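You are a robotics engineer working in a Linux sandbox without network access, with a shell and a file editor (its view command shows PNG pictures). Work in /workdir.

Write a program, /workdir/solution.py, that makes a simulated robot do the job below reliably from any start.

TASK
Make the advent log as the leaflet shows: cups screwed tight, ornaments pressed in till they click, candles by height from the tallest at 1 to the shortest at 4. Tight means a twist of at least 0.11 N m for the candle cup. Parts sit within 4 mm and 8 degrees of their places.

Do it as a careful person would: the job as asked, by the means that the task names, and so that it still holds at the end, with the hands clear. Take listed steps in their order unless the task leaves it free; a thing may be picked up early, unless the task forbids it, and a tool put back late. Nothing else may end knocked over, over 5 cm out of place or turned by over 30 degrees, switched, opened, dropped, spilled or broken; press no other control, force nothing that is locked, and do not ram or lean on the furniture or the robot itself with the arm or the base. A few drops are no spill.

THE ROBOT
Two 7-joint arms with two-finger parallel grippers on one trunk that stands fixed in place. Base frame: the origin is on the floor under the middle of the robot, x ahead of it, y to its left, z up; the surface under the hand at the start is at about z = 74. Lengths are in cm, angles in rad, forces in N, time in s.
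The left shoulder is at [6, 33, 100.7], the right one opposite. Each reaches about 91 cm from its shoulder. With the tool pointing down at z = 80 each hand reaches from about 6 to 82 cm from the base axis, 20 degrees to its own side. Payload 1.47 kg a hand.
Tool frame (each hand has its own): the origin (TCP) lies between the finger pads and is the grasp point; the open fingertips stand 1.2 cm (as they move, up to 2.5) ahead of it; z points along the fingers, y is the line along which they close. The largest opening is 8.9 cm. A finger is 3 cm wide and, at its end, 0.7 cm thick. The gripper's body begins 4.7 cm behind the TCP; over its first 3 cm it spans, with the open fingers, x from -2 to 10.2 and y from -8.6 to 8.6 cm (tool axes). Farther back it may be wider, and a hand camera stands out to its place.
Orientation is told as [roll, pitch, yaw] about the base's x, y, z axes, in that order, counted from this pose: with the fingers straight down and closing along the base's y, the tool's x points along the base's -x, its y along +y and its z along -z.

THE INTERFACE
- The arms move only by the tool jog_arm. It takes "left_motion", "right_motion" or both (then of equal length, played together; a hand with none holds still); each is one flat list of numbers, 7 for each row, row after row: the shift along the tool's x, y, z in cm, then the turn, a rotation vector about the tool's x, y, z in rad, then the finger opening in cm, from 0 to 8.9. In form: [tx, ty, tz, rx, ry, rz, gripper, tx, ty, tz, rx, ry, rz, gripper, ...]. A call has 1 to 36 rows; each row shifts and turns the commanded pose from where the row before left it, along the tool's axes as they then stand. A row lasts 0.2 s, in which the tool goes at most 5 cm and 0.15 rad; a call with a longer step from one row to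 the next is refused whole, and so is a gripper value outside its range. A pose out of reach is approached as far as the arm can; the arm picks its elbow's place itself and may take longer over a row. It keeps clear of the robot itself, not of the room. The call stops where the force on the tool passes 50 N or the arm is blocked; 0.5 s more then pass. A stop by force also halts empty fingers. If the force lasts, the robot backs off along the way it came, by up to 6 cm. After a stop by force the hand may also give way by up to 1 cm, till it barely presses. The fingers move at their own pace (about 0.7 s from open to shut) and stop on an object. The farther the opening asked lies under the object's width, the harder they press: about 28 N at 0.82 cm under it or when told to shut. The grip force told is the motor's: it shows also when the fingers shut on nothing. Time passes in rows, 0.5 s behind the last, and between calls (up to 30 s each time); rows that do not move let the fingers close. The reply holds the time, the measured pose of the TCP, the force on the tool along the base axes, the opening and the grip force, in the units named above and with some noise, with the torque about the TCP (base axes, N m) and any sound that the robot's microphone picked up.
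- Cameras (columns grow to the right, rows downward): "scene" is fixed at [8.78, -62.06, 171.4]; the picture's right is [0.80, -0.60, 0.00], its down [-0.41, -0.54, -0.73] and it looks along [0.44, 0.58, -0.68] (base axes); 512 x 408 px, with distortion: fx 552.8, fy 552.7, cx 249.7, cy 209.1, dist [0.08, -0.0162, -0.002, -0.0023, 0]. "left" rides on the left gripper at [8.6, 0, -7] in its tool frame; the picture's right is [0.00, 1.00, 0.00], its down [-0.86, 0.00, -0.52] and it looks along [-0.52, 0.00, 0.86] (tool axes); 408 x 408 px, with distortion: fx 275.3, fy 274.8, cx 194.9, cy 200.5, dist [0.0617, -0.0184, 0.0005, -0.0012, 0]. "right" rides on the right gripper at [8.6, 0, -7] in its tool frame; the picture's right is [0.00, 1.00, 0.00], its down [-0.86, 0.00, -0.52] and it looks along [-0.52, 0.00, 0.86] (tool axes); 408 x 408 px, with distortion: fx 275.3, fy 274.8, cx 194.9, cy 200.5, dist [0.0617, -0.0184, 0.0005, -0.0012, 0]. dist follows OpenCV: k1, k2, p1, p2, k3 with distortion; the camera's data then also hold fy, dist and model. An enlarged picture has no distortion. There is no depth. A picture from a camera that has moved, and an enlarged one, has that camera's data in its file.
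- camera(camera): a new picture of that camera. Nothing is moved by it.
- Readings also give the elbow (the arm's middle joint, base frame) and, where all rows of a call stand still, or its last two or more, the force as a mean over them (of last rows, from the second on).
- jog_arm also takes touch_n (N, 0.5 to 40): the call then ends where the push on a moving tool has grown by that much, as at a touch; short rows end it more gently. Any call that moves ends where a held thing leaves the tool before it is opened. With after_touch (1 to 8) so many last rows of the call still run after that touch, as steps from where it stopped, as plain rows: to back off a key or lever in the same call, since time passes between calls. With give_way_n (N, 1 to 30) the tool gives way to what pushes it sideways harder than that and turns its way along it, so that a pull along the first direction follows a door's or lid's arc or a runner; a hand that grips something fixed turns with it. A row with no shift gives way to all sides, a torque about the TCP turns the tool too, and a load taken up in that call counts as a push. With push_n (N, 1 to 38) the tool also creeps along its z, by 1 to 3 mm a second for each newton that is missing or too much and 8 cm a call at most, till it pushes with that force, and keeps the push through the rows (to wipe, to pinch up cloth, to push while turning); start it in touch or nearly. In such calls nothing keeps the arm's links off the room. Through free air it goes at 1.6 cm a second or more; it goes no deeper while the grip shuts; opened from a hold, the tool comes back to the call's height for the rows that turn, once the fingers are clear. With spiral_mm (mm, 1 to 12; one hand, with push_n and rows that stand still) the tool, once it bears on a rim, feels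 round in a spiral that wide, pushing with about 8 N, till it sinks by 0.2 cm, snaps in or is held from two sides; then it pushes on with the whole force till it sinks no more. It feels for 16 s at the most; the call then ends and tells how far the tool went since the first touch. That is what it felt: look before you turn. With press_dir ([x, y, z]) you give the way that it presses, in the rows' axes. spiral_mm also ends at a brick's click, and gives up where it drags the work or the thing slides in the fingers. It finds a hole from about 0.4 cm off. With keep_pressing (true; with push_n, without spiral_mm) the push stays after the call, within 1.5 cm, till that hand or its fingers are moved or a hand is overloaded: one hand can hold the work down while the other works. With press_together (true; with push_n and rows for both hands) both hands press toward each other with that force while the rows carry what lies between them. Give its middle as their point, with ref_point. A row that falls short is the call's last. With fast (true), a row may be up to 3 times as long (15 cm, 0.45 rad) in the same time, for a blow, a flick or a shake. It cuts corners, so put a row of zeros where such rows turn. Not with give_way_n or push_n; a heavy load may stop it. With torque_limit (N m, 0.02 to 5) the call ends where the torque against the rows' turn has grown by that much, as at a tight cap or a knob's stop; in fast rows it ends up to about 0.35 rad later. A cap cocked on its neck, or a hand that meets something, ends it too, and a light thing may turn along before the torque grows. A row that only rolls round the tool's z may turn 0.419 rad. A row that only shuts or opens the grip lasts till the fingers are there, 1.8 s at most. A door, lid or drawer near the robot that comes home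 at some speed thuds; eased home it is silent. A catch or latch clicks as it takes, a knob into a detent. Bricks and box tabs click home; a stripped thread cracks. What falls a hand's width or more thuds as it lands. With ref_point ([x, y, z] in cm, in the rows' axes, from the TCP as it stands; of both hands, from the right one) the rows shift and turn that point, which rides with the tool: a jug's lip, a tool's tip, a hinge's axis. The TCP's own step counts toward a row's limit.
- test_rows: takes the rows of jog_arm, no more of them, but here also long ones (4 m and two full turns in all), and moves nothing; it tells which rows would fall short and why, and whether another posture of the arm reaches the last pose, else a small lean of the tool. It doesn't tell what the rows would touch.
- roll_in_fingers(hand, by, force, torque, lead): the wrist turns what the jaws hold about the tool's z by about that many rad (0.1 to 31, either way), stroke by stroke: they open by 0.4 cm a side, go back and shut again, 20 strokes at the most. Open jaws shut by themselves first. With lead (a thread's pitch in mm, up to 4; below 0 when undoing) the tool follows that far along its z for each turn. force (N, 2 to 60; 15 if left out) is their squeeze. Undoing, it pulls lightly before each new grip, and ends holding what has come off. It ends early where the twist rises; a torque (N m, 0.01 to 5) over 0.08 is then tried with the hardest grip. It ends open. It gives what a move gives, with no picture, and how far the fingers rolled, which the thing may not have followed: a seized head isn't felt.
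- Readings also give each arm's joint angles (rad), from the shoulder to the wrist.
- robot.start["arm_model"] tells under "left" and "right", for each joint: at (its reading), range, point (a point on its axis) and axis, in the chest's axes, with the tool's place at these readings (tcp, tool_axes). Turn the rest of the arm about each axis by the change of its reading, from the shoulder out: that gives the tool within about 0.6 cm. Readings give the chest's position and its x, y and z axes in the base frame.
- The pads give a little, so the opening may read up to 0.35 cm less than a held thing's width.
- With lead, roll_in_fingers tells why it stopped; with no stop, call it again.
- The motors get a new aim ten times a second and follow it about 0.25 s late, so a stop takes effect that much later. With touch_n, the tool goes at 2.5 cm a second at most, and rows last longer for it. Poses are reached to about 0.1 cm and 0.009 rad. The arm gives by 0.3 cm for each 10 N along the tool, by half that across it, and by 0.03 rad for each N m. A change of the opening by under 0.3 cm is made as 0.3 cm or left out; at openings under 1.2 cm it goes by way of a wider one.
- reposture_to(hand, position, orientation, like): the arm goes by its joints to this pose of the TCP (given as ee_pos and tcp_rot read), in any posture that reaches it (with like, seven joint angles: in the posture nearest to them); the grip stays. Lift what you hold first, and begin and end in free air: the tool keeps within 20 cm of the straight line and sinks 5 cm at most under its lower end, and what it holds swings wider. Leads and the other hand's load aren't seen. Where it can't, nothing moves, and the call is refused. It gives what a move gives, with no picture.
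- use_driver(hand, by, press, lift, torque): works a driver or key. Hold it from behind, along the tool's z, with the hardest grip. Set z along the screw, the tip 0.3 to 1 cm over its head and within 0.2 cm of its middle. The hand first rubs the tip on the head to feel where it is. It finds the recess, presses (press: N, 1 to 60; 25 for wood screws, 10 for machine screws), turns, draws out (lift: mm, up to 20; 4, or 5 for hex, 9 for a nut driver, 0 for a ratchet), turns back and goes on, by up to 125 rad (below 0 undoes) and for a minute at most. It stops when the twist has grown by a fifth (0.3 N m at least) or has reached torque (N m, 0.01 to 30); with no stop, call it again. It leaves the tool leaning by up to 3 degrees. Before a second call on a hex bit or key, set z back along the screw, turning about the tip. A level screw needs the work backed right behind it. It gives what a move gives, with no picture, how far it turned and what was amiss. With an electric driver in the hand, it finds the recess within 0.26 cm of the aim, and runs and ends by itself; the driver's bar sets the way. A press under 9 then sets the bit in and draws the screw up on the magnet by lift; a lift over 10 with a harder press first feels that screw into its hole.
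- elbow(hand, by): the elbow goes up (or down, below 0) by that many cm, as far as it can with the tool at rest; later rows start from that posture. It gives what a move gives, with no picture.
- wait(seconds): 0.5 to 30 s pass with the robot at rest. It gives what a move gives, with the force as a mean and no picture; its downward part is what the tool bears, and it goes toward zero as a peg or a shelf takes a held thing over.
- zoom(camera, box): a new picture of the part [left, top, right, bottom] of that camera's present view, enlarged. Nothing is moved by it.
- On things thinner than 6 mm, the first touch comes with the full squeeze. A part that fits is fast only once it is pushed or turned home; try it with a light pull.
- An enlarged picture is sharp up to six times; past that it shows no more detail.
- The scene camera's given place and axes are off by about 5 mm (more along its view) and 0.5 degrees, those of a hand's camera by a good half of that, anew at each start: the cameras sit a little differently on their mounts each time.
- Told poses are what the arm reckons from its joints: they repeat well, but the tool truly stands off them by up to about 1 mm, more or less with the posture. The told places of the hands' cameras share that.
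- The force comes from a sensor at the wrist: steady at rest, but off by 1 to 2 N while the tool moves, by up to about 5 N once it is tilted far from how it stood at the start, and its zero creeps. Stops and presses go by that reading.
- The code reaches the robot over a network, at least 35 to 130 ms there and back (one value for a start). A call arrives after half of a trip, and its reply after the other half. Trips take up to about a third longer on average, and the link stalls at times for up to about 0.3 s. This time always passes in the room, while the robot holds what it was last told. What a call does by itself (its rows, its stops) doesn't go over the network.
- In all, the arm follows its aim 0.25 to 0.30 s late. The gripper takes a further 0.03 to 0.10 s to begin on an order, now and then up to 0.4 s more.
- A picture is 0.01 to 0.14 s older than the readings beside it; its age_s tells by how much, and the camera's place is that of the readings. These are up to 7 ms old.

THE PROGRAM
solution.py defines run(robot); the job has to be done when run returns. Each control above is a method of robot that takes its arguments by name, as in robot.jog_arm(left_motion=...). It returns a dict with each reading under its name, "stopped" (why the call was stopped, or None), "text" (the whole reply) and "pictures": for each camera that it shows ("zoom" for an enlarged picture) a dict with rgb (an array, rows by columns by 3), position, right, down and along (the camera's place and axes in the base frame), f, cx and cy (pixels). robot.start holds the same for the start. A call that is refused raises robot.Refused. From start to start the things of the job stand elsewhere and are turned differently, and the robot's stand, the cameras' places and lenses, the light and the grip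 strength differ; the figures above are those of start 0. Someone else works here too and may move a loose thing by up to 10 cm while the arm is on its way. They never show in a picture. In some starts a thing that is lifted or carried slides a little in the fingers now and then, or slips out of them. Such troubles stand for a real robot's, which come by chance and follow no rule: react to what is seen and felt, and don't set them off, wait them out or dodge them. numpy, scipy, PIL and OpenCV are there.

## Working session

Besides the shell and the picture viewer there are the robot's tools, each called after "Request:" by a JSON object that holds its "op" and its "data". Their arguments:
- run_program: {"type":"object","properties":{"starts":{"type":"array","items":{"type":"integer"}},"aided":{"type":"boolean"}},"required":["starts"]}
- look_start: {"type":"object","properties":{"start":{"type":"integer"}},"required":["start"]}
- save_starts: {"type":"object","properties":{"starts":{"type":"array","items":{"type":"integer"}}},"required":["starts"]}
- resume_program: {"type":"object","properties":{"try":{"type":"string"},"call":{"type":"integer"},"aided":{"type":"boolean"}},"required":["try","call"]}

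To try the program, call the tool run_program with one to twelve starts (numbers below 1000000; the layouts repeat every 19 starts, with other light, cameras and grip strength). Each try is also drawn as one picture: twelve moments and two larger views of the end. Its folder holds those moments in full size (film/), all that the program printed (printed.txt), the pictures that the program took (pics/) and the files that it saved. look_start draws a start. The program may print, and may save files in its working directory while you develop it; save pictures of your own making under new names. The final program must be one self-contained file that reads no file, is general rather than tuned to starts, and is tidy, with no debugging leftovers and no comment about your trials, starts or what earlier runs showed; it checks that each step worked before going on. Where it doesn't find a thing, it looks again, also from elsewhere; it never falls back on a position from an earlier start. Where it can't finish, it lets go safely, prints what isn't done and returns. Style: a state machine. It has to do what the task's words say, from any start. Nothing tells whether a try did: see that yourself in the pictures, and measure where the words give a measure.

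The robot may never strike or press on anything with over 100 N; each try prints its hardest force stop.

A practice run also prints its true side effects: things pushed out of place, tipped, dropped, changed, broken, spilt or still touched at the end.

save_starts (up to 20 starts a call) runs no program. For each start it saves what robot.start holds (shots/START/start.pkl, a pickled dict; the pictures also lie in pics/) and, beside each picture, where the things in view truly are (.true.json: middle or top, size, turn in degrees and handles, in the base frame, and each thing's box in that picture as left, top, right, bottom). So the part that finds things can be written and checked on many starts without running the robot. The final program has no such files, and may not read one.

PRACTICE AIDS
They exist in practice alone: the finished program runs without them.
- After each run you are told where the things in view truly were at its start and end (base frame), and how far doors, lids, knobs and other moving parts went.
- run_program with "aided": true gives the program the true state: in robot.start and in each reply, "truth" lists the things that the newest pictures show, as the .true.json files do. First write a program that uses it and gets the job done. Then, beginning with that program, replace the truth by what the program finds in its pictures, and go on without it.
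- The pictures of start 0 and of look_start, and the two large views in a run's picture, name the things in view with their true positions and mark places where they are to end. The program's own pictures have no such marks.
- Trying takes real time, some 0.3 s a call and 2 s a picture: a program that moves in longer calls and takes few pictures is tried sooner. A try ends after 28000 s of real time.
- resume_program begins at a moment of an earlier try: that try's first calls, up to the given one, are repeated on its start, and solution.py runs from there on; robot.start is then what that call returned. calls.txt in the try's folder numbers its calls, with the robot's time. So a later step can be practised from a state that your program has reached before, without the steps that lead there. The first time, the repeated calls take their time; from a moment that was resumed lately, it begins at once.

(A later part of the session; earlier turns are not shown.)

```bash
cd /workdir && cat src/d_scene.py src/e_find.py
```

```text
# ---------------------------------------------------------------- finding the log, the boards and the leaflet

MARK_STEP = 0.05
LOG_MARKS = [np.array([hole]) for holes in HOLES.values() for hole in holes] + [np.array(d) for d in DIGITS]


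def draw_marks(marks, middle, half, step, yaw=0.0):
    """A picture of holes and digits as they lie on the log, round that middle."""
    n = round(half / step)
    image = np.zeros((2 * n + 1, 2 * n + 1), np.uint8)
    for mark in marks:
        points = np.round((((mark - middle) @ turn(UP * yaw)[:2, :2].T) / step + n) * 16).astype(np.int32)
        if len(mark) == 1:
            cv2.circle(image, points[0].tolist(), round(0.3 / step * 16), 255, -1, cv2.LINE_AA, 4)
        else:
            cv2.polylines(image, [points], False, 255, max(1, round(0.2 / step)), cv2.LINE_AA, 4)
    return cv2.GaussianBlur(image.astype(np.float32) / 255, (0, 0), 1.2)


def dark_marks(view, plane, half, step):
    """Small dark things on a bright ground, as they lie in that plane."""
    image = view.on_plane(view.rgb[..., 0].astype(np.float32), plane, half, step)
    n = round(0.5 / step) * 2 + 1
    ground = cv2.morphologyEx(image, cv2.MORPH_CLOSE, np.ones((n, n), np.uint8))
    return ramp(1 - image / (ground + 1), 0.2, 0.7) * ramp(ground, 70, 110)


def area_plane(z):
    return flat(*WORK_AREA.mean(0), z), np.ptp(WORK_AREA, axis=0) / 2


def area_point(index, step):
    """x and y of a (row, column) in a picture of the work area."""
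    return WORK_AREA[0] + np.array(index)[::-1] * step


def gather(views, images, z, step):
    """The mean of what the views show over the work area at height z."""
    plane, half = area_plane(z)
    total = sum(view.on_plane(image, plane, half, step) for view, image in zip(views, images))
    return total[..., :-1] / (total[..., -1:] + 0.5)


def peak(image):
    return np.unravel_index(np.argmax(image), image.shape)


def wood_and_bark(view):
    maps, seen = view.colours(), 1 - view.robot_mask().astype(np.float32)
    return np.dstack([maps['wood'], np.maximum(maps['brown'], maps['black']), np.ones_like(seen)]) * seen[..., None]


def find_log(views, yaw=None):
    """The log's rough pose: a wooden disc in a ring of bark, turned as its holes and digits tell."""
    step = 0.5
    seen = gather(views, map(wood_and_bark, views), LOG_TOP, step)
    r = np.hypot(*np.meshgrid(span(12, step), span(12, step)))
    disc, ring = (r < LOG_RADIUS - 1).astype(np.float32), (abs(r - LOG_RADIUS + 0.2) < 0.4).astype(np.float32)
    score = (cv2.filter2D(seen[..., 0], -1, disc / disc.sum(), borderType=cv2.BORDER_CONSTANT)
             + cv2.filter2D(seen[..., 1] - seen[..., 0], -1, ring / ring.sum(), borderType=cv2.BORDER_CONSTANT))
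    if score.max() < 0.5:
        return None
    plane, step = flat(*area_point(peak(score), step), LOG_TOP), 0.1
    turns = np.radians(np.arange(0, 360, 3)) if yaw is None else yaw + np.radians(span(75, 3))
    patterns = [draw_marks(LOG_MARKS, 0, 9.8, step, a) for a in turns]
    inside = np.hypot(*np.meshgrid(span(11.3, step), span(11.3, step))) < LOG_RADIUS - 0.8
    marks = sorted((dark_marks(view, plane, 11.3, step) * inside for view in views if view.shows(plane.p, 5)),
                   key=np.sum)[-6:]
    seen = cv2.GaussianBlur(np.mean(marks, 0), (0, 0), 1.5)
    fits = np.array([cv2.matchTemplate(seen, pattern, cv2.TM_CCOEFF_NORMED) for pattern in patterns])
    k, row, column = peak(fits)
    return flat(*(plane.p[:2] + np.array([column, row]) * step - 1.5), LOG_TOP, turns[k])


def sight_marks(view, log, reach):
    """(place on the log, pixel) of each hole and digit seen within reach of where it should be."""
    found = []
    for mark in LOG_MARKS:
        middle = (mark.min(0) + mark.max(0)) / 2
        plane, half = log @ flat(*middle, 0), 0.6 if len(mark) == 1 else 1.25
        if not view.shows(plane.p, -half):
            continue
        fit = cv2.matchTemplate(dark_marks(view, plane, half + reach, MARK_STEP),
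                                draw_marks([mark], middle, half, MARK_STEP), cv2.TM_CCOEFF_NORMED)
        row, column = peak(fit)
        if fit[row, column] < 0.8 or not (0 < row < len(fit) - 1 and 0 < column < len(fit) - 1):
            continue
        shift = [k + (c - a) / (2 * (2 * b - a - c) + 1e-9) for k, (a, b, c) in
                 ((column, fit[row, column - 1:column + 2]), (row, fit[row - 1:row + 2, column]))]
        found.append((np.append(middle, 0), view.project(plane([*(np.array(shift) * MARK_STEP - reach), 0]))))
    return found


def fit_log(views, log, cameras=()):
    """The log's exact pose and how many sightings agree; given cameras, their mounts are fitted too."""
    def unpack(x):
        mounts = {id(c): Pose(m[:3], turn(m[3:])) for c, m in zip(cameras, x[3:].reshape(-1, 6))}
        return flat(x[0], x[1], LOG_TOP, x[2]), mounts

    def misses(x):
        pose, mounts = unpack(x)
        return np.vstack([(view.project(pose(places), view.told @ mounts.get(id(view.camera), view.camera.mount))
                           - pixels) / (view.scale(log.p) * 0.03 + 0.2) for view, places, pixels in sightings])

    x = np.r_[log.p[:2], yaw_of(log), np.zeros(6 * len(cameras))]
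    start, doubt = x.copy(), np.r_[5, 5, 1, np.tile([0.3] * 3 + [0.005] * 3, len(cameras))]
    for reach in (1.2, 0.4):
        sightings = [(view, *map(np.array, zip(*found))) for view in views if (found := sight_marks(view, log, reach))]
        if not sightings:
            return log, 0
        x = least_squares(lambda x: np.r_[misses(x).ravel(), (x - start) / doubt], x, x_scale=doubt, loss='soft_l1').x
        log, mounts = unpack(x)
        for camera in cameras:
            camera.mount = mounts[id(camera)]
    return log, int(np.sum(np.linalg.norm(misses(x), axis=1) < 4))


def find_shape(seen, step, weight, half, yaws):
    """Where a flat shape fits best in a picture of the work area: (score, x, y, yaw).

    weight(x, y) is positive where the shape should show and negative where it should not."""
    def kernel(yaw, x, y):
        c, s = math.cos(yaw), math.sin(yaw)
        k = weight(c * x + s * y, c * y - s * x)
        return (k / np.abs(k).sum()).astype(np.float32)

    coarse, (x, y) = cv2.blur(seen, (3, 3))[::3, ::3].copy(), np.meshgrid(*[span(half, 3 * step)] * 2)
    fits = np.array([cv2.filter2D(coarse, -1, kernel(yaw, x, y), borderType=cv2.BORDER_CONSTANT) for yaw in yaws])
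    k, *index = peak(fits)
    x, y = np.meshgrid(*[span(half, step)] * 2)
    patch = cv2.getRectSubPix(cv2.copyMakeBorder(seen, *[len(x)] * 4, cv2.BORDER_CONSTANT), (len(x) + 8,) * 2,
                              (3 * int(index[1]) + len(x), 3 * int(index[0]) + len(x)))
    yaws = yaws[k] + np.radians(span(3, 0.5))
    fits = np.array([cv2.matchTemplate(patch, kernel(yaw, x, y), cv2.TM_CCORR) for yaw in yaws])
    k, *shift = peak(fits)
    return fits.max(), *area_point(3 * np.array(index) + shift - 4, step), yaws[k]


def log_corners(log):
    return log(lathe((-LOG_HEIGHT, LOG_RADIUS + 0.2), (0, LOG_RADIUS + 0.2)))


def surface_evidence(view, log):
    """For board and for paper: +1 where it shows, -1 where the ground shows, 0 where something hides it."""
    maps, hidden = view.colours(), view.robot_mask()
    view.paint(hidden, log_corners(log))
    seen = (1 - hidden) * np.clip(1 - maps['brass'] - maps['red'] - maps['black'], 0, 1)
    bright = ramp(view.rgb[..., 0] / np.float32(np.median(view.rgb[::4, ::4, 0]) + 1), 0.65, 0.85)
    return np.dstack([2 * maps['wood'] * bright - 1, 2 * maps['pale'] - 1, np.ones_like(seen)]) * seen[..., None]


def find_furniture(views, log):
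    """The boards and the leaflet's stand, each as a pose on the table."""
    def board_weight(x, y):
        out = np.maximum(abs(x) - BOARD_SIZE[0] / 2, abs(y) - BOARD_SIZE[1] / 2)
        return np.clip(-out / 0.2, -1, 1) * ramp(abs(out), 2.0, 1.0)

    def sheet_weight(x, y):
        out = np.maximum(-x, abs(y) - SHEET_WIDTH / 2)
        return np.clip(-out / 0.2, -1, 1) * ramp(out, 3.0, 2.0) * (abs(x) < 1.3)

    step, boards = 0.15, []
    evidence = [surface_evidence(view, log) for view in views]
    wood = gather(views, evidence, TABLE + BOARD_SIZE[2], step)[..., 0].copy()
    for _ in range(2):
        score, x, y, yaw = find_shape(wood, step, board_weight, 16, np.radians(np.arange(0, 180, 4)))
        if score > 0.25:
            boards.append(flat(x, y, TABLE, yaw))
            corners = boards[-1](np.array([[-1, -1, 0], [1, -1, 0], [1, 1, 0], [-1, 1, 0]]) * BOARD_SIZE / 2)
            cv2.fillConvexPoly(wood, np.round((corners[:, :2] - WORK_AREA[0]) / step).astype(np.int32), -1)
    paper = gather(views, evidence, TABLE, step)[..., 1].copy()
    score, x, y, yaw = find_shape(paper, step, sheet_weight, 25, np.radians(span(12, 2)))
    return boards, flat(x, y, TABLE, yaw) if score > 0.15 else None


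def stand_solids(leaflet, half_width):
    sheet = leaflet @ Pose(np.zeros(3), turn([0, SHEET_LEAN, 0])) @ flat(1.5, 0, SHEET_LENGTH / 2)
    return [Solid(sheet, (1.9, half_width, SHEET_LENGTH / 2)),
            Solid(leaflet @ flat(STAND_DEPTH / 2, 0, 0), (STAND_DEPTH / 2, half_width, 0.3))]


@dataclass(eq=False)
class Slot:
    """A place on the log and the state of the work there."""
    name: str
    kind: Kind
    seat: Pose
    part: Part = None
    fast: bool = False


def leaflet_slots():
    """All slots, in the order of the leaflet's steps."""
    slots = [Slot(f'cup {k + 1}', CUP, flat(*stud, 0)) for k, stud in enumerate(STUDS)]
    slots += [Slot(kind.name, kind, flat(*hole, -PEG_LENGTH, np.pi / 2))
              for kind in (CONE, TOADSTOOL, STAR) for hole in HOLES[kind.name]]
    return slots + [Slot(kind.name, kind, flat(*stud, CUP_FLOOR)) for kind, stud in zip(CANDLES, STUDS)]


@dataclass
class Scene:
    """Where everything was last seen."""
    log: Pose = None
    boards: list = field(default_factory=list)
    leaflet: Pose = None
    parts: list = field(default_factory=list)
    slots: list = field(default_factory=leaflet_slots)

    @property
    def board_solids(self):
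        return [Solid(board.shifted(UP * BOARD_SIZE[2] / 2), BOARD_SIZE / 2) for board in self.boards]

    @property
    def leaflet_solids(self):
        return stand_solids(self.leaflet, SHEET_WIDTH / 2 + 0.5) if self.leaflet else []

    @property
    def platforms(self):
        return [rod(-LOG_HEIGHT, 0, LOG_RADIUS).moved(self.log), *self.board_solids] if self.log else []

    def solids(self, without=None):
        parts = [solid for part in self.parts if part is not without for solid in part.solids]
        return self.platforms + self.leaflet_solids + parts

    def seat(self, slot):
        return self.log @ slot.seat

    @property
    def loose_parts(self):
        return [part for part in self.parts if all(slot.part is not part for slot in self.slots)]

    @property
    def missing(self):
        kinds = list(KIT)
        for part in self.parts:
            kinds.remove(part.kind)
        return kinds

    def fits(self, slot, pose):
        """Whether a part in that pose sits in the slot."""
        seat = self.seat(slot)
        askew = slot.kind is STAR and abs(math.sin(yaw_of(pose) - yaw_of(seat))) > math.sin(math.radians(5))
        return np.linalg.norm((pose.p - seat.p) * [1, 1, 0.5]) < 0.4 and angle_between(pose.axis, UP) < 0.12 and not askew

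    def take_in(self, part):
        """Notes a part that sits in its slot."""
        for slot in self.slots:
            if slot.kind is part.kind and not slot.part and self.fits(slot, part.pose):
                slot.part, slot.fast = part, part.kind in CANDLES

    def resting(self, kind, pose, depth):
        """Where a part comes to rest that is let go in that pose, sunk in by that depth."""
        if pose.axis[2] < 0.97:
            return pose
        rise = {'cup': THREAD_LENGTH, 'candle': CUP_FLOOR}.get(kind.family, 0.1 - PEG_LENGTH) if depth else 0.0
        return flat(*pose.p[:2], self.floor_under(pose.p) + rise, yaw_of(pose))

    def move_log(self, log):
        """What stands on the log goes with it."""
        for part in self.parts:
            if self.floor_under(part.pose.p, -1.0) == LOG_TOP:
                part.pose = log @ self.log.inverse() @ part.pose
        self.log = log

    def floor_under(self, point, margin=0.0):
        """The height of the table, a board or the log at that place, or within the margin of it."""
        x, y = point[:2]
        tops = [solid.pose.p[2] + solid.half[-1] for solid in self.platforms
                if solid.distance(np.array([x, y, solid.pose.p[2]])) < margin]
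        return max(tops, default=TABLE)


# ---------------------------------------------------------------- finding the parts

COLOURS = ('brass', 'red', 'brown', 'pale', 'peg')
VOXEL = 0.5


def read_colours(view, scene, point=None, held=False):
    """Stores for each colour where the view shows it (228), shows none of it (28) or cannot tell (128)."""
    pose = view.pose
    if point is None:
        point = pose.p + pose.axis * (pose.p[2] - TABLE) / max(-pose.axis[2], 0.5)
    maps, robot = view.colours(), view.robot_mask()
    speckle = cv2.getStructuringElement(cv2.MORPH_ELLIPSE, (int(0.25 * view.scale(point)) * 2 + 3,) * 2)
    dark_sides, view.log_mask = view.blank(), view.blank()
    if not held:
        for board in scene.board_solids:
            corners = board.pose(grid(*[(-h, h) for h in board.half + 0.1]))
            view.paint(dark_sides, corners)
            view.paint(dark_sides, board.pose(grid(*[(-h, h) for h in board.half[:2] - 0.25], [board.half[2]])), 0)
        view.paint(dark_sides, log_corners(scene.log))
        view.paint(dark_sides, scene.log(lathe((0, LOG_RADIUS - 1.0))), 0)
        view.paint(view.log_mask, log_corners(scene.log))
    brass = maps['brass']
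    red = cv2.morphologyEx(maps['red'], cv2.MORPH_CLOSE, speckle)
    brown = cv2.morphologyEx(maps['brown'] * (1 - dark_sides), cv2.MORPH_CLOSE, speckle)
    ground = np.clip(1 - brass - red - brown, 0, 1)
    if not held:
        ground, brown = ground * (1 - robot), brown * (1 - robot)
    bright = ground * np.clip(1 - maps['black'] - maps['brown'], 0, 1)
    ground = bright if held else ground
    layers = (brass - ground, red - ground, brown - bright * (1 - maps['pale']),
              bright * (2 * maps['pale'] + maps['wood'] - 1), bright * (2 * maps['wood'] - 1))
    view.evidence = {colour: (100 * layer + 128.5).astype(np.uint8) for colour, layer in zip(COLOURS, layers)}
    return view


def visible_pieces(kind, pose, scene):
    """The part's pieces in the room, less what is sunk in a hole; scene is None for a part in the air."""
    sunk = scene.floor_under(pose.p, 0.3) - pose.p[2] if scene and pose.axis[2] > 0.95 else 0.0
    sunk = sunk if sunk < 1.6 else 0.0
    return [(colour, pose(np.maximum(corners, [-9, -9, sunk]))) for colour, corners in kind.pieces
            if corners[:, 2].max() > sunk + 0.3]


def outline(view, pieces):
    """For each piece: its colour, and points of the part's outline with their outward normals in the picture."""
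    hulls, spacing, eye = [], max(0.25 * view.scale(pieces[0][1][0]), 3), view.pose
    for colour, corners in pieces:
        uv = view.project(corners, eye)
        order = cv2.convexHull(uv.astype(np.float32), returnPoints=False)[:, 0]
        order = np.append(order, order[0])
        edges = np.diff(uv[order], axis=0)
        hulls.append((colour, corners[order], uv[order], unit(edges[:, ::-1] * [1, -1]), np.hypot(*edges.T) + 1e-9))
    for k, (colour, corners, uv, normals, lengths) in enumerate(hulls):
        ends = np.cumsum(lengths)
        along = np.arange(spacing / 2, ends[-1], spacing)
        edge = np.searchsorted(ends, along)
        back = ((ends[edge] - along) / lengths[edge])[:, None]
        pixels = uv[edge] * back + uv[edge + 1] * (1 - back)
        free = np.ones(len(edge), bool)
        for _, _, other, walls, _ in hulls[:k] + hulls[k + 1:]:
            free &= (pixels @ walls.T - np.sum(other[:-1] * walls, 1)).max(1, initial=-1) > 0.1
        if free.any():
            yield colour, (corners[edge] * back + corners[edge + 1] * (1 - back))[free], normals[edge[free]]


def hidden_by(platforms, points, eye):
    """Which points lie behind the top of a board or of the log."""
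    hidden = np.zeros(len(points), bool)
    for solid in platforms:
        below = solid.pose.p[2] + solid.half[-1] - points[:, 2]
        if below.max() > 0.01:
            crossing = points + (eye - points) * (below / (eye[2] - points[:, 2]))[:, None]
            hidden |= (below > 0.01) & (solid.distance(crossing) < 0.15)
    return hidden


def edge_misses(view, pieces, reach, platforms):
    """Outline points, the direction in space in which each is measured, its miss in cm and its weight."""
    eye, scale = view.pose, view.scale(pieces[0][1][0])
    step = max(reach * scale / 8, 0.6)
    steps = np.arange(-11, 12) * step
    edges = list(outline(view, pieces))
    if not edges:
        return np.zeros((0, 8))
    profiles = np.vstack([view.sample(view.evidence[colour], view.project(points, eye)[:, None]
                                      + steps[:, None] * normals[:, None], 128) for colour, points, normals in edges])
    points, normals = (np.vstack([edge[k] for edge in edges]) for k in (1, 2))
    sums = np.cumsum(profiles - 128.0, 1) / 300
    inside, outside = sums[:, 3:-3] - sums[:, :-6], sums[:, 6:] - sums[:, 3:-3]
    contrast, each = inside - outside, np.arange(len(points))
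    best = np.argmax(contrast[:, 1:-1] - 0.03 * abs(np.arange(-7, 8)), 1) + 1
    a, b, c = (contrast[each, best + k] for k in (-1, 0, 1))
    miss = (best - 7.5 + np.clip((c - a) / (2 * np.maximum(2 * b - a - c, 0.05)), -1, 1)) * step
    weight = np.clip(np.minimum(inside[each, best], -outside[each, best]), 0, 1) * ~hidden_by(platforms, points, eye.p)
    ways = np.c_[normals, -np.sum(normals * (view.project(points, eye) - view.centre), 1) / view.f] @ eye.R.T
    return np.c_[points, ways, miss * ((points - eye.p) @ eye.axis) / view.f, weight / (0.03 + 1 / scale) ** 2]


FREE, UPRIGHT = np.array([20, 20, 20, 40, 40, 40.0]), np.array([20, 20, 1e9, 1e9, 1e9, 40])


def fit_part(kind, pose, views, scene, stiffness=FREE, reaches=(0.7, 0.7, 0.5, 0.4, 0.3, 0.2, 0.2), trust=0.0):
    """Moves the pose till the part's outline lies on the colour edges of all views; trust holds its turn back."""
    platforms, first = scene.platforms if scene else [], pose
    spring = np.array([0, 0, 0, trust, trust, trust])
    for reach in reaches:
        pieces = visible_pieces(kind, pose, scene)
        rows = np.vstack([edge_misses(view, pieces, reach, platforms) for view in views])
        middle, corners = pose(UP * kind.body), np.vstack([corners for _, corners in pieces])
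        lowest = corners[corners[:, 2].argmin()]
        if scene and abs(gap := scene.floor_under(middle) + 0.03 - lowest[2]) < 0.7:
            rows = np.vstack([rows, [*lowest, *UP, gap, 4000]])
        miss = rows[:, 6]
        J = np.c_[rows[:, 3:6], np.cross(rows[:, :3] - middle, rows[:, 3:6])]
        x, pull = np.zeros(6), spring * np.r_[0, 0, 0, rotvec_of(first.R @ pose.R.T)]
        for softness in (1.0, 0.4, 0.25):
            weight = rows[:, 7] / (1 + ((miss - J @ x) / (softness * reach)) ** 2)
            x = np.linalg.solve(J.T @ (J * weight[:, None]) + np.diag(stiffness + spring), J.T @ (weight * miss) + pull)
        pose = pose.turned(x[3:], middle).shifted(x[:3])
    return pose


def support(views, kind, pose, scene):
    """Over all views, in cm2: the part's area that shows its colours less what shows none; the area that tells."""
    middle, pieces = pose(UP * kind.body), visible_pieces(kind, pose, scene)
    total = np.zeros(2)
    for view in views:
        labels, eye = view.blank(), view.pose
        for colour, corners in pieces if (eye.p - middle) @ pose.axis > 0 else pieces[::-1]:
            view.paint(labels, corners, COLOURS.index(colour) + 1)
        x, y, w, h = cv2.boundingRect(labels)
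        window = np.s_[y:y + h, x:x + w]
        for colour, share in ((kind.colour, 1.0), ('pale', 0.4)):
            seen = (view.evidence[colour][window] - 128.0) * (labels[window] == COLOURS.index(colour) + 1) / 100
            if middle[2] < LOG_TOP:
                seen = np.maximum(seen, view.log_mask[window] - 1.0)
            total += np.array([seen.sum(), np.abs(seen).sum()]) * share / view.scale(middle) ** 2
    return total


def convincing(seen, area=1.5, share=0.55):
    agrees, tells = seen
    return agrees > max(share * tells, area)


def plausibility(kind, pose, scene):
    """1 for a part that rests on something, less for one that floats or is sunk into something."""
    corners = np.vstack([corners for _, corners in visible_pieces(kind, pose, scene)])
    gap = min(corners[:, 2].min() - TABLE, *(solid.distance(corners).min() for solid in scene.platforms))
    return 1 / (1 + max(abs(gap) - 0.35, 0))


def fit_lying(kind, pose, views, scene):
    """Fits a part in any pose; gives its support, weighed by how plausible the pose is, and the pose."""
    pose = fit_part(kind, pose, views, scene)
    return support(views, kind, pose, scene) * [plausibility(kind, pose, scene), 1], pose


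def fit_standing(kind, pose, views, scene):
    """The same for each way in which the part could stand upright there, on something or in a hole."""
    middle = pose(UP * kind.body)
    floors = {scene.floor_under(middle, margin) for margin in (-0.5, 1.0)}
    for floor, depth in itertools.product(floors, {'cup': [0], 'candle': [0, 1.2]}.get(kind.family, [PEG_LENGTH])):
        if floor - depth >= TABLE and abs(floor - depth + kind.body - middle[2]) < 1.8:
            fitted = fit_part(kind, flat(*middle[:2], floor - depth, yaw_of(pose)), views, scene, UPRIGHT)
            yield support(views, kind, fitted, scene) * [1.08 if depth else 1.04, 1], fitted


def resting_turns(kind):
    """Ways in which the part may stand, lie or lean."""
    degrees = {'cup': (40, 86, 135, 180), 'cone': (45, 78, 105, 140), 'toadstool': (35, 70, 99, 127, 157, 180),
               'star': (55, 78, 93), 'candle': (75, 90)}[kind.family]
    spins = np.radians((0, 45, 90, 135)) if kind is STAR else (0,)
    count = 24 if kind.family in ('star', 'candle') else 12
    headings = np.linspace(0, 2 * np.pi, count, endpoint=False)
    turns = [leaning(0, heading) for heading in (headings[:count // 2] if kind is STAR else [0])]
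    turns += [leaning(math.radians(tilt), heading, spin) for tilt in degrees for spin in spins
              for heading in (headings if tilt < 180 else [0])]
    return np.array(turns)


def inner_points(kind):
    """Points that fill the part's coloured body, from its middle."""
    points = grid(span(2.5, VOXEL), span(2.5, VOXEL), np.arange(VOXEL / 2, kind.length, VOXEL))
    inside = np.min([solid.distance(points) for solid in kind.solids], 0) < -0.15
    lowest = min(corners[:, 2].min() for colour, corners in kind.pieces if colour == kind.colour)
    return points[inside & (points[:, 2] > lowest)] - UP * kind.body


class Votes:
    """For each small cube over the table, how well the views agree that it has a part's colour."""

    def __init__(self, views, scene):
        self.origin = np.append(WORK_AREA[0], TABLE + VOXEL / 2)
        heights = self.origin[2] + np.arange(36) * VOXEL
        agree = tell = 0
        for view in views:
            high = np.dstack([view.evidence[colour] for colour in COLOURS[:3]]).astype(np.int16) - 128
            low = np.where(view.log_mask[..., None], np.maximum(high, 0), high)
            seen = np.array([view.on_plane(low if z < LOG_TOP else high, *area_plane(z), VOXEL) for z in heights])
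            agree, tell = agree + seen, tell + np.abs(seen)
        self.volume = ((3 * agree - tell) / (2 * tell + np.float32(200))).transpose(3, 2, 1, 0)
        lumps = uniform_filter(np.maximum(self.volume, 0), (0, 3, 3, 3))
        self.seeds = np.argwhere(lumps > 0.25)
        self.strengths = lumps[tuple(self.seeds.T)]
        self.places = self.origin + self.seeds[:, 1:] * VOXEL
        for solid in scene.platforms + scene.leaflet_solids:
            self.clear(solid, 0.0)

    def clear(self, solid, margin):
        gone = solid.distance(self.places) < margin
        self.strengths[gone] = 0
        self.volume[tuple(self.seeds[gone].T)] = 0

    def best(self, colours):
        """The colour and place of the strongest lump of these colours, and its strength."""
        strengths = self.strengths * np.isin(self.seeds[:, 0], [COLOURS.index(colour) for colour in colours])
        if not strengths.any():
            return None, None, 0
        k = strengths.argmax()
        return COLOURS[self.seeds[k, 0]], self.places[k], strengths[k]

    def climb(self, kind, seed):
        """The poses near the seed in which the part takes in most votes."""
        volume, turns = self.volume[COLOURS.index(kind.colour)], resting_turns(kind)
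        filling = inner_points(kind)
        shapes = filling[::len(filling) // 70 | 1] @ turns.transpose(0, 2, 1) / VOXEL
        middles = np.tile((seed - self.origin) / VOXEL, (len(turns), 1))
        for _ in range(14):
            moves = np.concatenate([np.tile(np.vstack([[0, 0, 0], np.eye(3), -np.eye(3)]), (len(turns), 1, 1)),
                                    turns[:, None, :, 2] * [[2], [-2]]], 1)
            index = np.round((middles[:, None] + moves)[:, :, None] + shapes[:, None]).astype(int)
            inside = np.clip(index, 0, np.array(volume.shape) - 1)
            votes = np.where(index[..., 2] < 0, -0.5, volume[inside[..., 0], inside[..., 1], inside[..., 2]]).sum(2)
            if not votes.argmax(1).any():
                break
            middles += moves[np.arange(len(turns)), votes.argmax(1)]
        return [Pose(self.origin + middles[k] * VOXEL - turns[k][:, 2] * kind.body, turns[k])
                for k in np.argsort(-votes.max(1))[:5 if kind is STAR else 1]]


def best_pose(kind, guesses, views, scene):
    """Fits the part from each guess, then from the other resting turns that look best; (support, pose)."""
    def best():
        return max(fits, key=lambda fit: fit[0][0])

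    def merit(pose):
        return -support(views, kind, pose, scene)[0] * plausibility(kind, pose, scene)

    fits = [fit_lying(kind, pose, views, scene) for pose in guesses]
    if kind.family not in ('star', 'candle'):
        middle = best()[1](UP * kind.body)
        others = sorted((Pose(middle - R[:, 2] * kind.body, R) for R in resting_turns(kind)), key=merit)
        others = sorted((fit_part(kind, pose, views, scene, FREE, (1.0, 0.7)) for pose in others[:10]), key=merit)
        fits += [fit_lying(kind, pose, views, scene) for pose in others[:2]]
    pose = best()[1]
    if kind is CUP or (kind.family in ('cone', 'candle') and abs(pose.axis[2]) < 0.8):
        fits.append(fit_lying(kind, pose.turned(pose.R[:, 0] * np.pi, pose(UP * kind.body)), views, scene))
    fits += fit_standing(kind, pose, views, scene)
    return best()


def explain_away(part, views):
    """Takes a part's own pixels out of the views, so that they count for no other."""
    for view in views:
        mask = view.blank()
        for _, corners in part.kind.pieces:
            view.paint(mask, part.pose(corners), grow=1)
        for colour, image in view.evidence.items():
            image[(mask > 0) & ((image < 128) | (colour in (part.kind.colour, 'brown')))] = 128


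def find_parts(views, scene, wanted, known=()):
    """Looks for the wanted kinds of parts, besides the known parts, in views from several places."""
    for view in views:
        read_colours(view, scene)
    for part in known:
        explain_away(part, views)
    votes, wanted, found = Votes(views, scene), list(wanted), []
    for solid in [solid for part in known for solid in part.solids]:
        votes.clear(solid, 0.5)
    for _ in range(80):
        colour, seed, strength = votes.best({kind.colour for kind in wanted})
        if strength < 0.25:
            break
        near = [view for view in views if view.shows(seed, 1.0)]
        if sum(view.sample(view.evidence[colour], view.project(seed)[None, None], 128) > 160 for view in near) >= 2:
            kinds = [kind for kind in dict.fromkeys(wanted) if kind.colour == colour]
            fits = [(*best_pose(kind, votes.climb(kind, seed), near, scene), kind) for kind in kinds]
            seen, pose, kind = max(fits, key=lambda fit: fit[0][0])
            if convincing(seen, 7.0):
                found.append(Part(kind, pose))
                wanted.remove(kind)
                explain_away(found[-1], views)
                for solid in found[-1].solids:
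                    votes.clear(solid, 0.7)
        votes.clear(rod(-1, 1, 1).moved(flat(*seed)), 0.0)
    return found
```

```bash
cd /workdir && cat src/f_arm.py src/h_bench.py
```

```text
# ---------------------------------------------------------------- the robot's body

FINGERS_DOWN = np.diag([-1.0, 1.0, -1.0])
OPEN = 8.9
PAD_HALF, PAD_THICKNESS = 1.5, 0.7
CAMERA_ON_TOOL = Pose(np.array([8.6, 0, -7.0]), np.array([[0, -0.855, -0.5186], [1, 0, 0], [0, -0.5186, 0.855]]))


def tool_pose(position, angles):
    return Pose(np.array(position, float), Rotation.from_euler('xyz', angles).as_matrix() @ FINGERS_DOWN)


def fingertip(width):
    """How far the fingertips stand ahead of the TCP at this opening."""
    return math.sqrt(4.2 ** 2 - (width / 2 - 1.4) ** 2) - 1.7


def pad_balls(width):
    """The finger pads as balls (x, y, z, radius) in the tool's frame."""
    tip, y = fingertip(width), width / 2
    balls = [(x, y + dy, tip, 0) for x in (-PAD_HALF, -0.5, 0.5, PAD_HALF) for dy in (0, PAD_THICKNESS)]
    balls += [(x, y + 0.35, tip - back, 0.4) for x in (-1.15, -0.4, 0.4, 1.15) for back in (0.6, 1.5, 2.6, 3.8)]
    balls += [(x, y + 0.8, tip - back, 0.6) for x in (-0.4, 0.4) for back in (1.3, 2.4, 3.5, 4.7)]
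    return np.vstack([balls, np.array(balls) * [1, -1, 1, 1]])


def body_balls(width):
    """The gripper behind its pads, with its camera."""
    finger = np.array([0, width / 2 + 0.6, fingertip(width) - 5.0, 1.1])
    knuckle = np.array([0, np.interp(width, [0, 3, 5, OPEN], [4.3, 5.6, 6.4, 7.7]),
                        np.interp(width, [0, 3, 5, OPEN], [-4.3, -4.8, -5.4, -6.9]), 1.1])
    balls = np.vstack([np.linspace(finger, knuckle, 4), np.linspace(knuckle, [0, 4.2, -9.5, 1.3], 4)[1:],
                       [(0, 3.2, -6.8, 2.1), (0, 2.3, -9.8, 3.2), (0, 1.6, -13, 3.8)]])
    return np.vstack([balls, balls * [1, -1, 1, 1], [(0, 0, -6.8, 2.1), (0, 0, -17, 4.2), (-4.0, 0, -10, 2.7),
                                                     (9.2, 0, -8.2, 2.1), (6.8, 0, -10, 1.3), (4.8, 0, -11.3, 1.3)]])


def hand_balls(width):
    return np.vstack([pad_balls(width), body_balls(width)])


def placed_balls(balls, p, R):
    """Balls of the tool's frame in the room, for one pose or for many."""
    centres = balls[:, :3] @ np.swapaxes(R, -1, -2) + p[..., None, :]
    return np.concatenate([centres, np.broadcast_to(balls[:, 3:], centres.shape[:-1] + (1,))], -1)


class Linkage:
    """One arm's kinematics, for many postures at once."""

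    def __init__(self, start, hand):
        model, axes = start['arm_model'][hand], np.array(start['chest axes']).T
        chest = Pose(np.array(start['chest position'], float), axes)
        self.side, self.at, self.limits = SIDE[hand], np.array(model['at']), np.array(model['range'])
        self.points, self.axes = chest(model['point']), unit(np.array(model['axis']) @ axes.T)
        self.tool = chest @ Pose(np.array(model['tcp']), turn(rotvec_of(np.array(model['tool_axes']).T)))
        self.cross = np.array([np.cross(np.eye(3), axis) for axis in self.axes])
        self.shoulder = self.points[0]

    def forward(self, q):
        """The tool's place and axes, and a point and the axis of each joint."""
        R, t = np.tile(np.eye(3), (len(q), 1, 1)), np.zeros((len(q), 3))
        points, axes = [], []
        for point, axis, K, angle in zip(self.points, self.axes, self.cross, (q - self.at).T[..., None, None]):
            points.append(R @ point + t)
            axes.append(R @ axis)
            R = R @ (np.eye(3) + np.sin(angle) * K + (1 - np.cos(angle)) * (K @ K))
            t = points[-1] - R @ point
        return R @ self.tool.p + t, R @ self.tool.R, np.stack(points, 1), np.stack(axes, 1)

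    def tool_at(self, q):
        p, R, _, _ = self.forward(q[None])
        return Pose(p[0], R[0])

    def jacobian(self, q):
        p, R, points, axes = self.forward(q)
        return p, R, np.concatenate([np.cross(axes, p[:, None] - points), axes], 2).transpose(0, 2, 1)

    def inverse(self, p, R, near=None):
        """Elbow-up postures for these tool poses, and which of them reach their pose."""
        if near is None:
            wrist = p - 24 * R[:, :, 2] - self.shoulder
            q = np.tile([0, 0.4, 0, 1.5, 0, 1.1, 0], (len(p), 1))
            q[:, 0] = -self.side * np.arctan2(wrist[:, 1], wrist[:, 0])
            twist = np.swapaxes(self.forward(q)[1], 1, 2) @ R
            sense = np.sign(self.axes[6] @ self.tool.axis)
            q[:, 6] = sense * np.arctan2(twist[:, 1, 0] - twist[:, 0, 1], twist[:, 0, 0] + twist[:, 1, 1])
        else:
            q = np.array(np.broadcast_to(near, (len(p), 7)))
        scale = np.array([1, 1, 1, 20, 20, 20.0])
        for _ in range(12):
            here, axes, J = self.jacobian(q)
            error = np.c_[p - here, rotvec_of(R @ np.swapaxes(axes, 1, 2))] * scale
            J = J * scale[:, None] * [1, 1, 0, 1, 1, 1, 1]
            step = (np.swapaxes(J, 1, 2) @ np.linalg.solve(J @ np.swapaxes(J, 1, 2) + np.eye(6), error[..., None]))[..., 0]
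            q += step * np.minimum(1, 0.6 / (np.abs(step).max(1, keepdims=True) + 1e-9))
        if near is None:
            q[:, 6] = (q[:, 6] + np.pi) % (2 * np.pi) - np.pi
        return q, np.linalg.norm(error, axis=1) < 0.05

    def strain(self, q):
        """How awkward postures are: 0 for easy ones, infinite near a limit, a stretched arm or a straight wrist."""
        spare = np.minimum(q - self.limits[:, 0], self.limits[:, 1] - q).min(1)
        stretch, wrist = q[:, 3] - 0.58, np.abs(q[:, 5]) - 0.25
        strain = ramp(spare, 0.5, 0.15) + 2 * ramp(stretch, 0.45, 0) + ramp(wrist, 0.35, 0) + ramp(abs(q[:, 4]), 1, 2)
        return np.where((spare > 0.15) & (stretch > 0) & (wrist > 0) & (q[:, 1] > -1.2), strain, np.inf)

    def arm_balls(self, q):
        """The arm from the elbow to the flange, as balls."""
        p, R, points, axes = self.forward(q)
        elbow, wrist = points[:, 3], points[:, 5]
        bend = wrist + axes[:, 4] * np.sum((elbow - wrist) * axes[:, 4], 1, keepdims=True)
        centres = [elbow, *(wrist + (bend - wrist) * k for k in (0, 0.2, 0.4, 0.6, 0.8)),
                   p - 22 * R[:, :, 2], p - 27 * R[:, :, 2], (elbow + self.shoulder) / 2]
        radii = np.broadcast_to(np.array([7.5, 6, 6, 6, 6.5, 7, 5, 5, 7.5])[:, None], (len(q), 9, 1))
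        return np.concatenate([np.stack(centres, 1), radii], 2)


class Arm(Linkage):
    """One arm with its readings, its gripper and its camera. Its aim is the pose that it was last told."""

    def __init__(self, robot, hand):
        super().__init__(robot.start, hand)
        self.robot, self.hand, self.camera, self.opening = robot, hand, Camera(), OPEN
        self.lens, self.clicks = robot.start['pictures'][hand], 0
        self.read(robot.start, None)

    def read(self, reply, aim):
        self.pose = tool_pose(reply[self.hand + '_ee_pos'], reply[self.hand + '_tcp_rot'])
        self.q, self.force, self.torque = (np.array(reply[f'{self.hand}_{name}'])
                                           for name in ('joint angles', 'wrist_force', 'ft_torque'))
        self.width = reply[self.hand + '_width']
        sounds = ' '.join(line for line in reply.get('text', '').splitlines() if line.startswith('heard'))
        self.clicks += 'snap' in sounds or 'click' in sounds
        self.aim = self.pose if aim is None or reply['stopped'] else aim
        return not reply.get('stopped')

    def balls_at(self, q):
        tool = self.tool_at(q)
        return np.vstack([placed_balls(hand_balls(self.width), tool.p, tool.R), self.arm_balls(q[None])[0]])

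    @property
    def balls(self):
        return self.balls_at(self.q)

    @property
    def holding(self):
        return self.opening == 0 and self.width > 0.2

    @property
    def eye(self):
        return self.pose @ CAMERA_ON_TOOL @ self.camera.mount

    def follow(self, poses, **options):
        """Leads the tool through the poses, one in each row; False if the robot stopped before the last."""
        for first in range(0, len(poses), 36):
            path = [self.aim, *poses[first:first + 36]]
            steps = [a.inverse() @ b for a, b in zip(path, path[1:])]
            rows = [round(float(x), 6) for step in steps for x in (*step.p, *rotvec_of(step.R), self.opening)]
            reply = self.robot.jog_arm(**{self.hand + '_motion': rows}, **options)
            if not self.read(reply, None if 'push_n' in options else path[-1]):
                return False
        return True

    def move(self, pose, step=2.0, **options):
        """Goes straight to the pose."""
        shift, twist = pose.p - self.aim.p, rotvec_of(pose.R @ self.aim.R.T)
        count = max(1, math.ceil(max(np.linalg.norm(shift) / step, np.linalg.norm(twist) / 0.12)))
        shares = np.arange(1, count + 1) / count
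        return self.follow([self.aim.turned(twist * k, self.aim.p).shifted(shift * k) for k in shares], **options)

    def shift(self, by, **options):
        return self.move(self.aim.shifted(by), **options)

    def twist(self, angle, step=0.4, lead=0.0, **options):
        """Turns clockwise about the vertical through the fingertips, sinking by the lead in each turn."""
        plumb = angle_between(self.aim.axis, -UP) < 0.03
        axis, about = self.aim.axis if plumb else -UP, self.aim(UP * fingertip(self.width))
        count = max(1, math.ceil(abs(angle) / (step if plumb else min(step, 0.14))))
        return self.follow([self.aim.turned(axis * a, about).shifted(axis * lead * a / (2 * np.pi))
                            for a in np.arange(1, count + 1) * angle / count], **options)

    def rest(self, rows=2, **options):
        return self.follow([self.aim] * rows, **options)

    def grip(self, opening):
        self.opening = float(np.clip(opening, 0, OPEN))
        return self.rest(1)

    def take_posture(self, q):
        pose = self.tool_at(q)
        angles = Rotation.from_matrix(pose.R @ FINGERS_DOWN).as_euler('xyz')
        return self.read(self.robot.reposture_to(hand=self.hand, position=pose.p.tolist(), orientation=angles.tolist(),
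                                                 like=q.tolist()), pose)

    def picture(self, box):
        return self.robot.zoom(camera=self.hand, box=[int(round(x)) for x in box])['pictures']['zoom']

    def box_round(self, point, size, rim=0.0):
        """The part of the camera's picture that shows that many cm round a point; None if it is out of view."""
        local, side = self.eye.inverse()(point), self.lens['rgb'].shape[0]
        middle = self.lens['f'] * local[:2] / max(local[2], 1e-3) + [self.lens['cx'], self.lens['cy']]
        if local[2] < 3 or np.abs(middle / side - 0.5).max() > 0.5 - rim:
            return None
        half = np.clip(self.lens['f'] * size / local[2] / 2, side / 12, side / 2)
        middle = np.clip(middle, half, side - half)
        return [*(middle - half), *(middle + half)]


# ---------------------------------------------------------------- the two arms at the table

class Trouble(Exception):
    """A step did not go as planned."""


def require(condition, otherwise):
    if not condition:
        raise Trouble(otherwise)


# Whatever stands on the table keeps within these.
UNSEEN = [Solid(flat(70, 0, TABLE), (26, 56, 13.5)), *stand_solids(flat(74, 0, TABLE), 45)]
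SURVEY_AIMS = ((63, 25), (46, 20), (66, 8))
SURVEY_LOOKS = ((42, 30, 62), (40, 115, 70), (36, 190, 72))
LOG_LOOKS = ((30, 55, 50), (30, 125, 62))


class Bench:
    """The arms and what they know of the table: looking and moving about."""

    def __init__(self, robot):
        self.arms, self.scene = [Arm(robot, hand) for hand in HANDS], Scene()
        self.parking = {arm: self.posture_for(arm, (58, 0, LOG_TOP), (52, 45, 35)) for arm in self.arms}

    def other(self, arm):
        return self.arms[arm is self.arms[0]]

    def room(self, arm, without=None, wary=False):
        unseen = UNSEEN if wary or not self.scene.leaflet else []
        return Room(self.scene.solids(without) + unseen, self.other(arm).balls)

    def rooms(self, without=None):
        """The room that each arm has while the other is parked."""
        return {arm: Room(self.scene.solids(without), self.other(arm).balls_at(self.parking[self.other(arm)]))
                for arm in self.arms}

    @staticmethod
    def posture_for(arm, point, look):
        """The posture for a look (distance, yaw, elevation) at a point, or as near to the point as the arm gets."""
        pose = viewpoint(np.array(point, float), look[0], -arm.side * math.radians(look[1]), math.radians(look[2]))
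        p = pose.p + np.outer(np.arange(20), unit((arm.shoulder - pose.p) * [1, 1, 0]))
        q, reached = arm.inverse(p, np.tile(pose.R, (len(p), 1, 1)))
        return q[np.argmax(reached & (q[:, 3] > 0.7))]

    def travel(self, arm, q, load=None, wary=False):
        if np.abs(q - arm.q).max() > 0.01:
            way = find_way(arm, self.room(arm, wary=wary), arm.q, q, padded_hand(arm.width, load), self.parking[arm])
            require(way is not None, f'no free way for the {arm.hand} arm')
            for stop in way:
                require(arm.take_posture(stop), f'the {arm.hand} arm was stopped on its way')

    def park(self, arm):
        self.travel(arm, self.parking[arm])

    def free(self, arm):
        """Gets the other arm out of this one's way."""
        self.park(self.other(arm))

    def view(self, arm, box):
        return View(arm.picture(box), arm.camera, np.vstack([arm.balls for arm in self.arms]))

    def close_up(self, arm, point, size):
        box = arm.box_round(point, size)
        require(box, f'the {arm.hand} camera does not point at the work')
        return self.view(arm, box)

    def face(self, arm, point, seen_from, without=None, distances=(20, 27, 36)):
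        """Brings the arm to where its camera sees the point well."""
        cost, q = best_viewpoint(arm, self.room(arm), self.room(arm, without), point, seen_from, distances)
        require(np.isfinite(cost), 'no place to look from')
        self.travel(arm, q)

    def read(self, view, part, held=False):
        """Makes a view ready for measuring one part."""
        read_colours(view, self.scene, part.middle, held)
        for other in self.scene.parts:
            if other is not part and view.shows(other.middle, other.kind.length):
                explain_away(other, [view])
        return view

    def look_round(self, x, y):
        """Whole pictures and enlarged quarters of the table round (x, y), from three places on each side."""
        wholes, quarters = [], []
        for arm in self.arms:
            self.free(arm)
            half = arm.lens['rgb'].shape[0] // 2
            for look in SURVEY_LOOKS:
                self.travel(arm, self.posture_for(arm, (x, y * arm.side, TABLE), look), wary=True)
                if arm.opening < OPEN:
                    arm.grip(OPEN)
                wholes.append(self.view(arm, (0, 0, 2 * half, 2 * half)))
                quarters += [self.view(arm, (*corner, *(corner + half))) for corner in grid((0, half), (0, half))]
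            if arm.camera.white is None:
                arm.camera.balance([view.rgb for view in wholes if view.camera is arm.camera])
        return wholes, quarters

    def locate_log(self, views):
        """Finds the log and looks at it closely; the first time, its marks also tell how the cameras sit."""
        known = self.scene.log
        log = find_log(views, known and yaw_of(known))
        require(log, 'the log is not to be seen')
        close = []
        for arm in self.arms[::-1]:
            self.free(arm)
            for look in LOG_LOOKS:
                self.travel(arm, self.posture_for(arm, log.p + UP * 5 * bool(known), look), wary=True)
                close.append(self.close_up(arm, log.p, 2.4 * LOG_RADIUS))
        log, sightings = fit_log(views + close, log, [] if known else [arm.camera for arm in self.arms])
        require(sightings >= (6 if known else 20), 'the marks on the log are not clear')
        self.scene.move_log(log)
        return close

    def follow_log(self, views):
        """Measures the log anew before working on it."""
        log, sightings = fit_log(views, self.scene.log)
        require(sightings >= 2, 'the log is not where it was')
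        self.scene.move_log(log)

    def confirm(self, part, views):
        """The pose in which the views show the part, near the one it should have; None if they do not show it."""
        for view in views:
            self.read(view, part)
        upright = part.tilt < 0.1
        pose = fit_part(part.kind, part.pose, views + part.views, self.scene, UPRIGHT if upright else FREE)
        return pose if convincing(support(views, part.kind, pose, self.scene)) else None

    def examine(self, part):
        """Looks closely at a part from two sides, and from more if its pose is not yet clear."""
        arm, views = self.arms[int(part.middle[1] < 0)], []
        self.free(arm)
        for _ in range(4):
            self.face(arm, part.middle, [view.pose.p for view in views], part)
            views.append(self.read(self.close_up(arm, part.middle, part.kind.length + 7), part))
            if len(views) > 1:
                seen, pose = best_pose(part.kind, [part.pose], views, self.scene)
                if convincing(seen, 4.0, share=0.72):
                    break
        require(convincing(seen, 4.0), f'the {part.kind.name} is not where it was')
        part.pose, part.views = pose, views
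```

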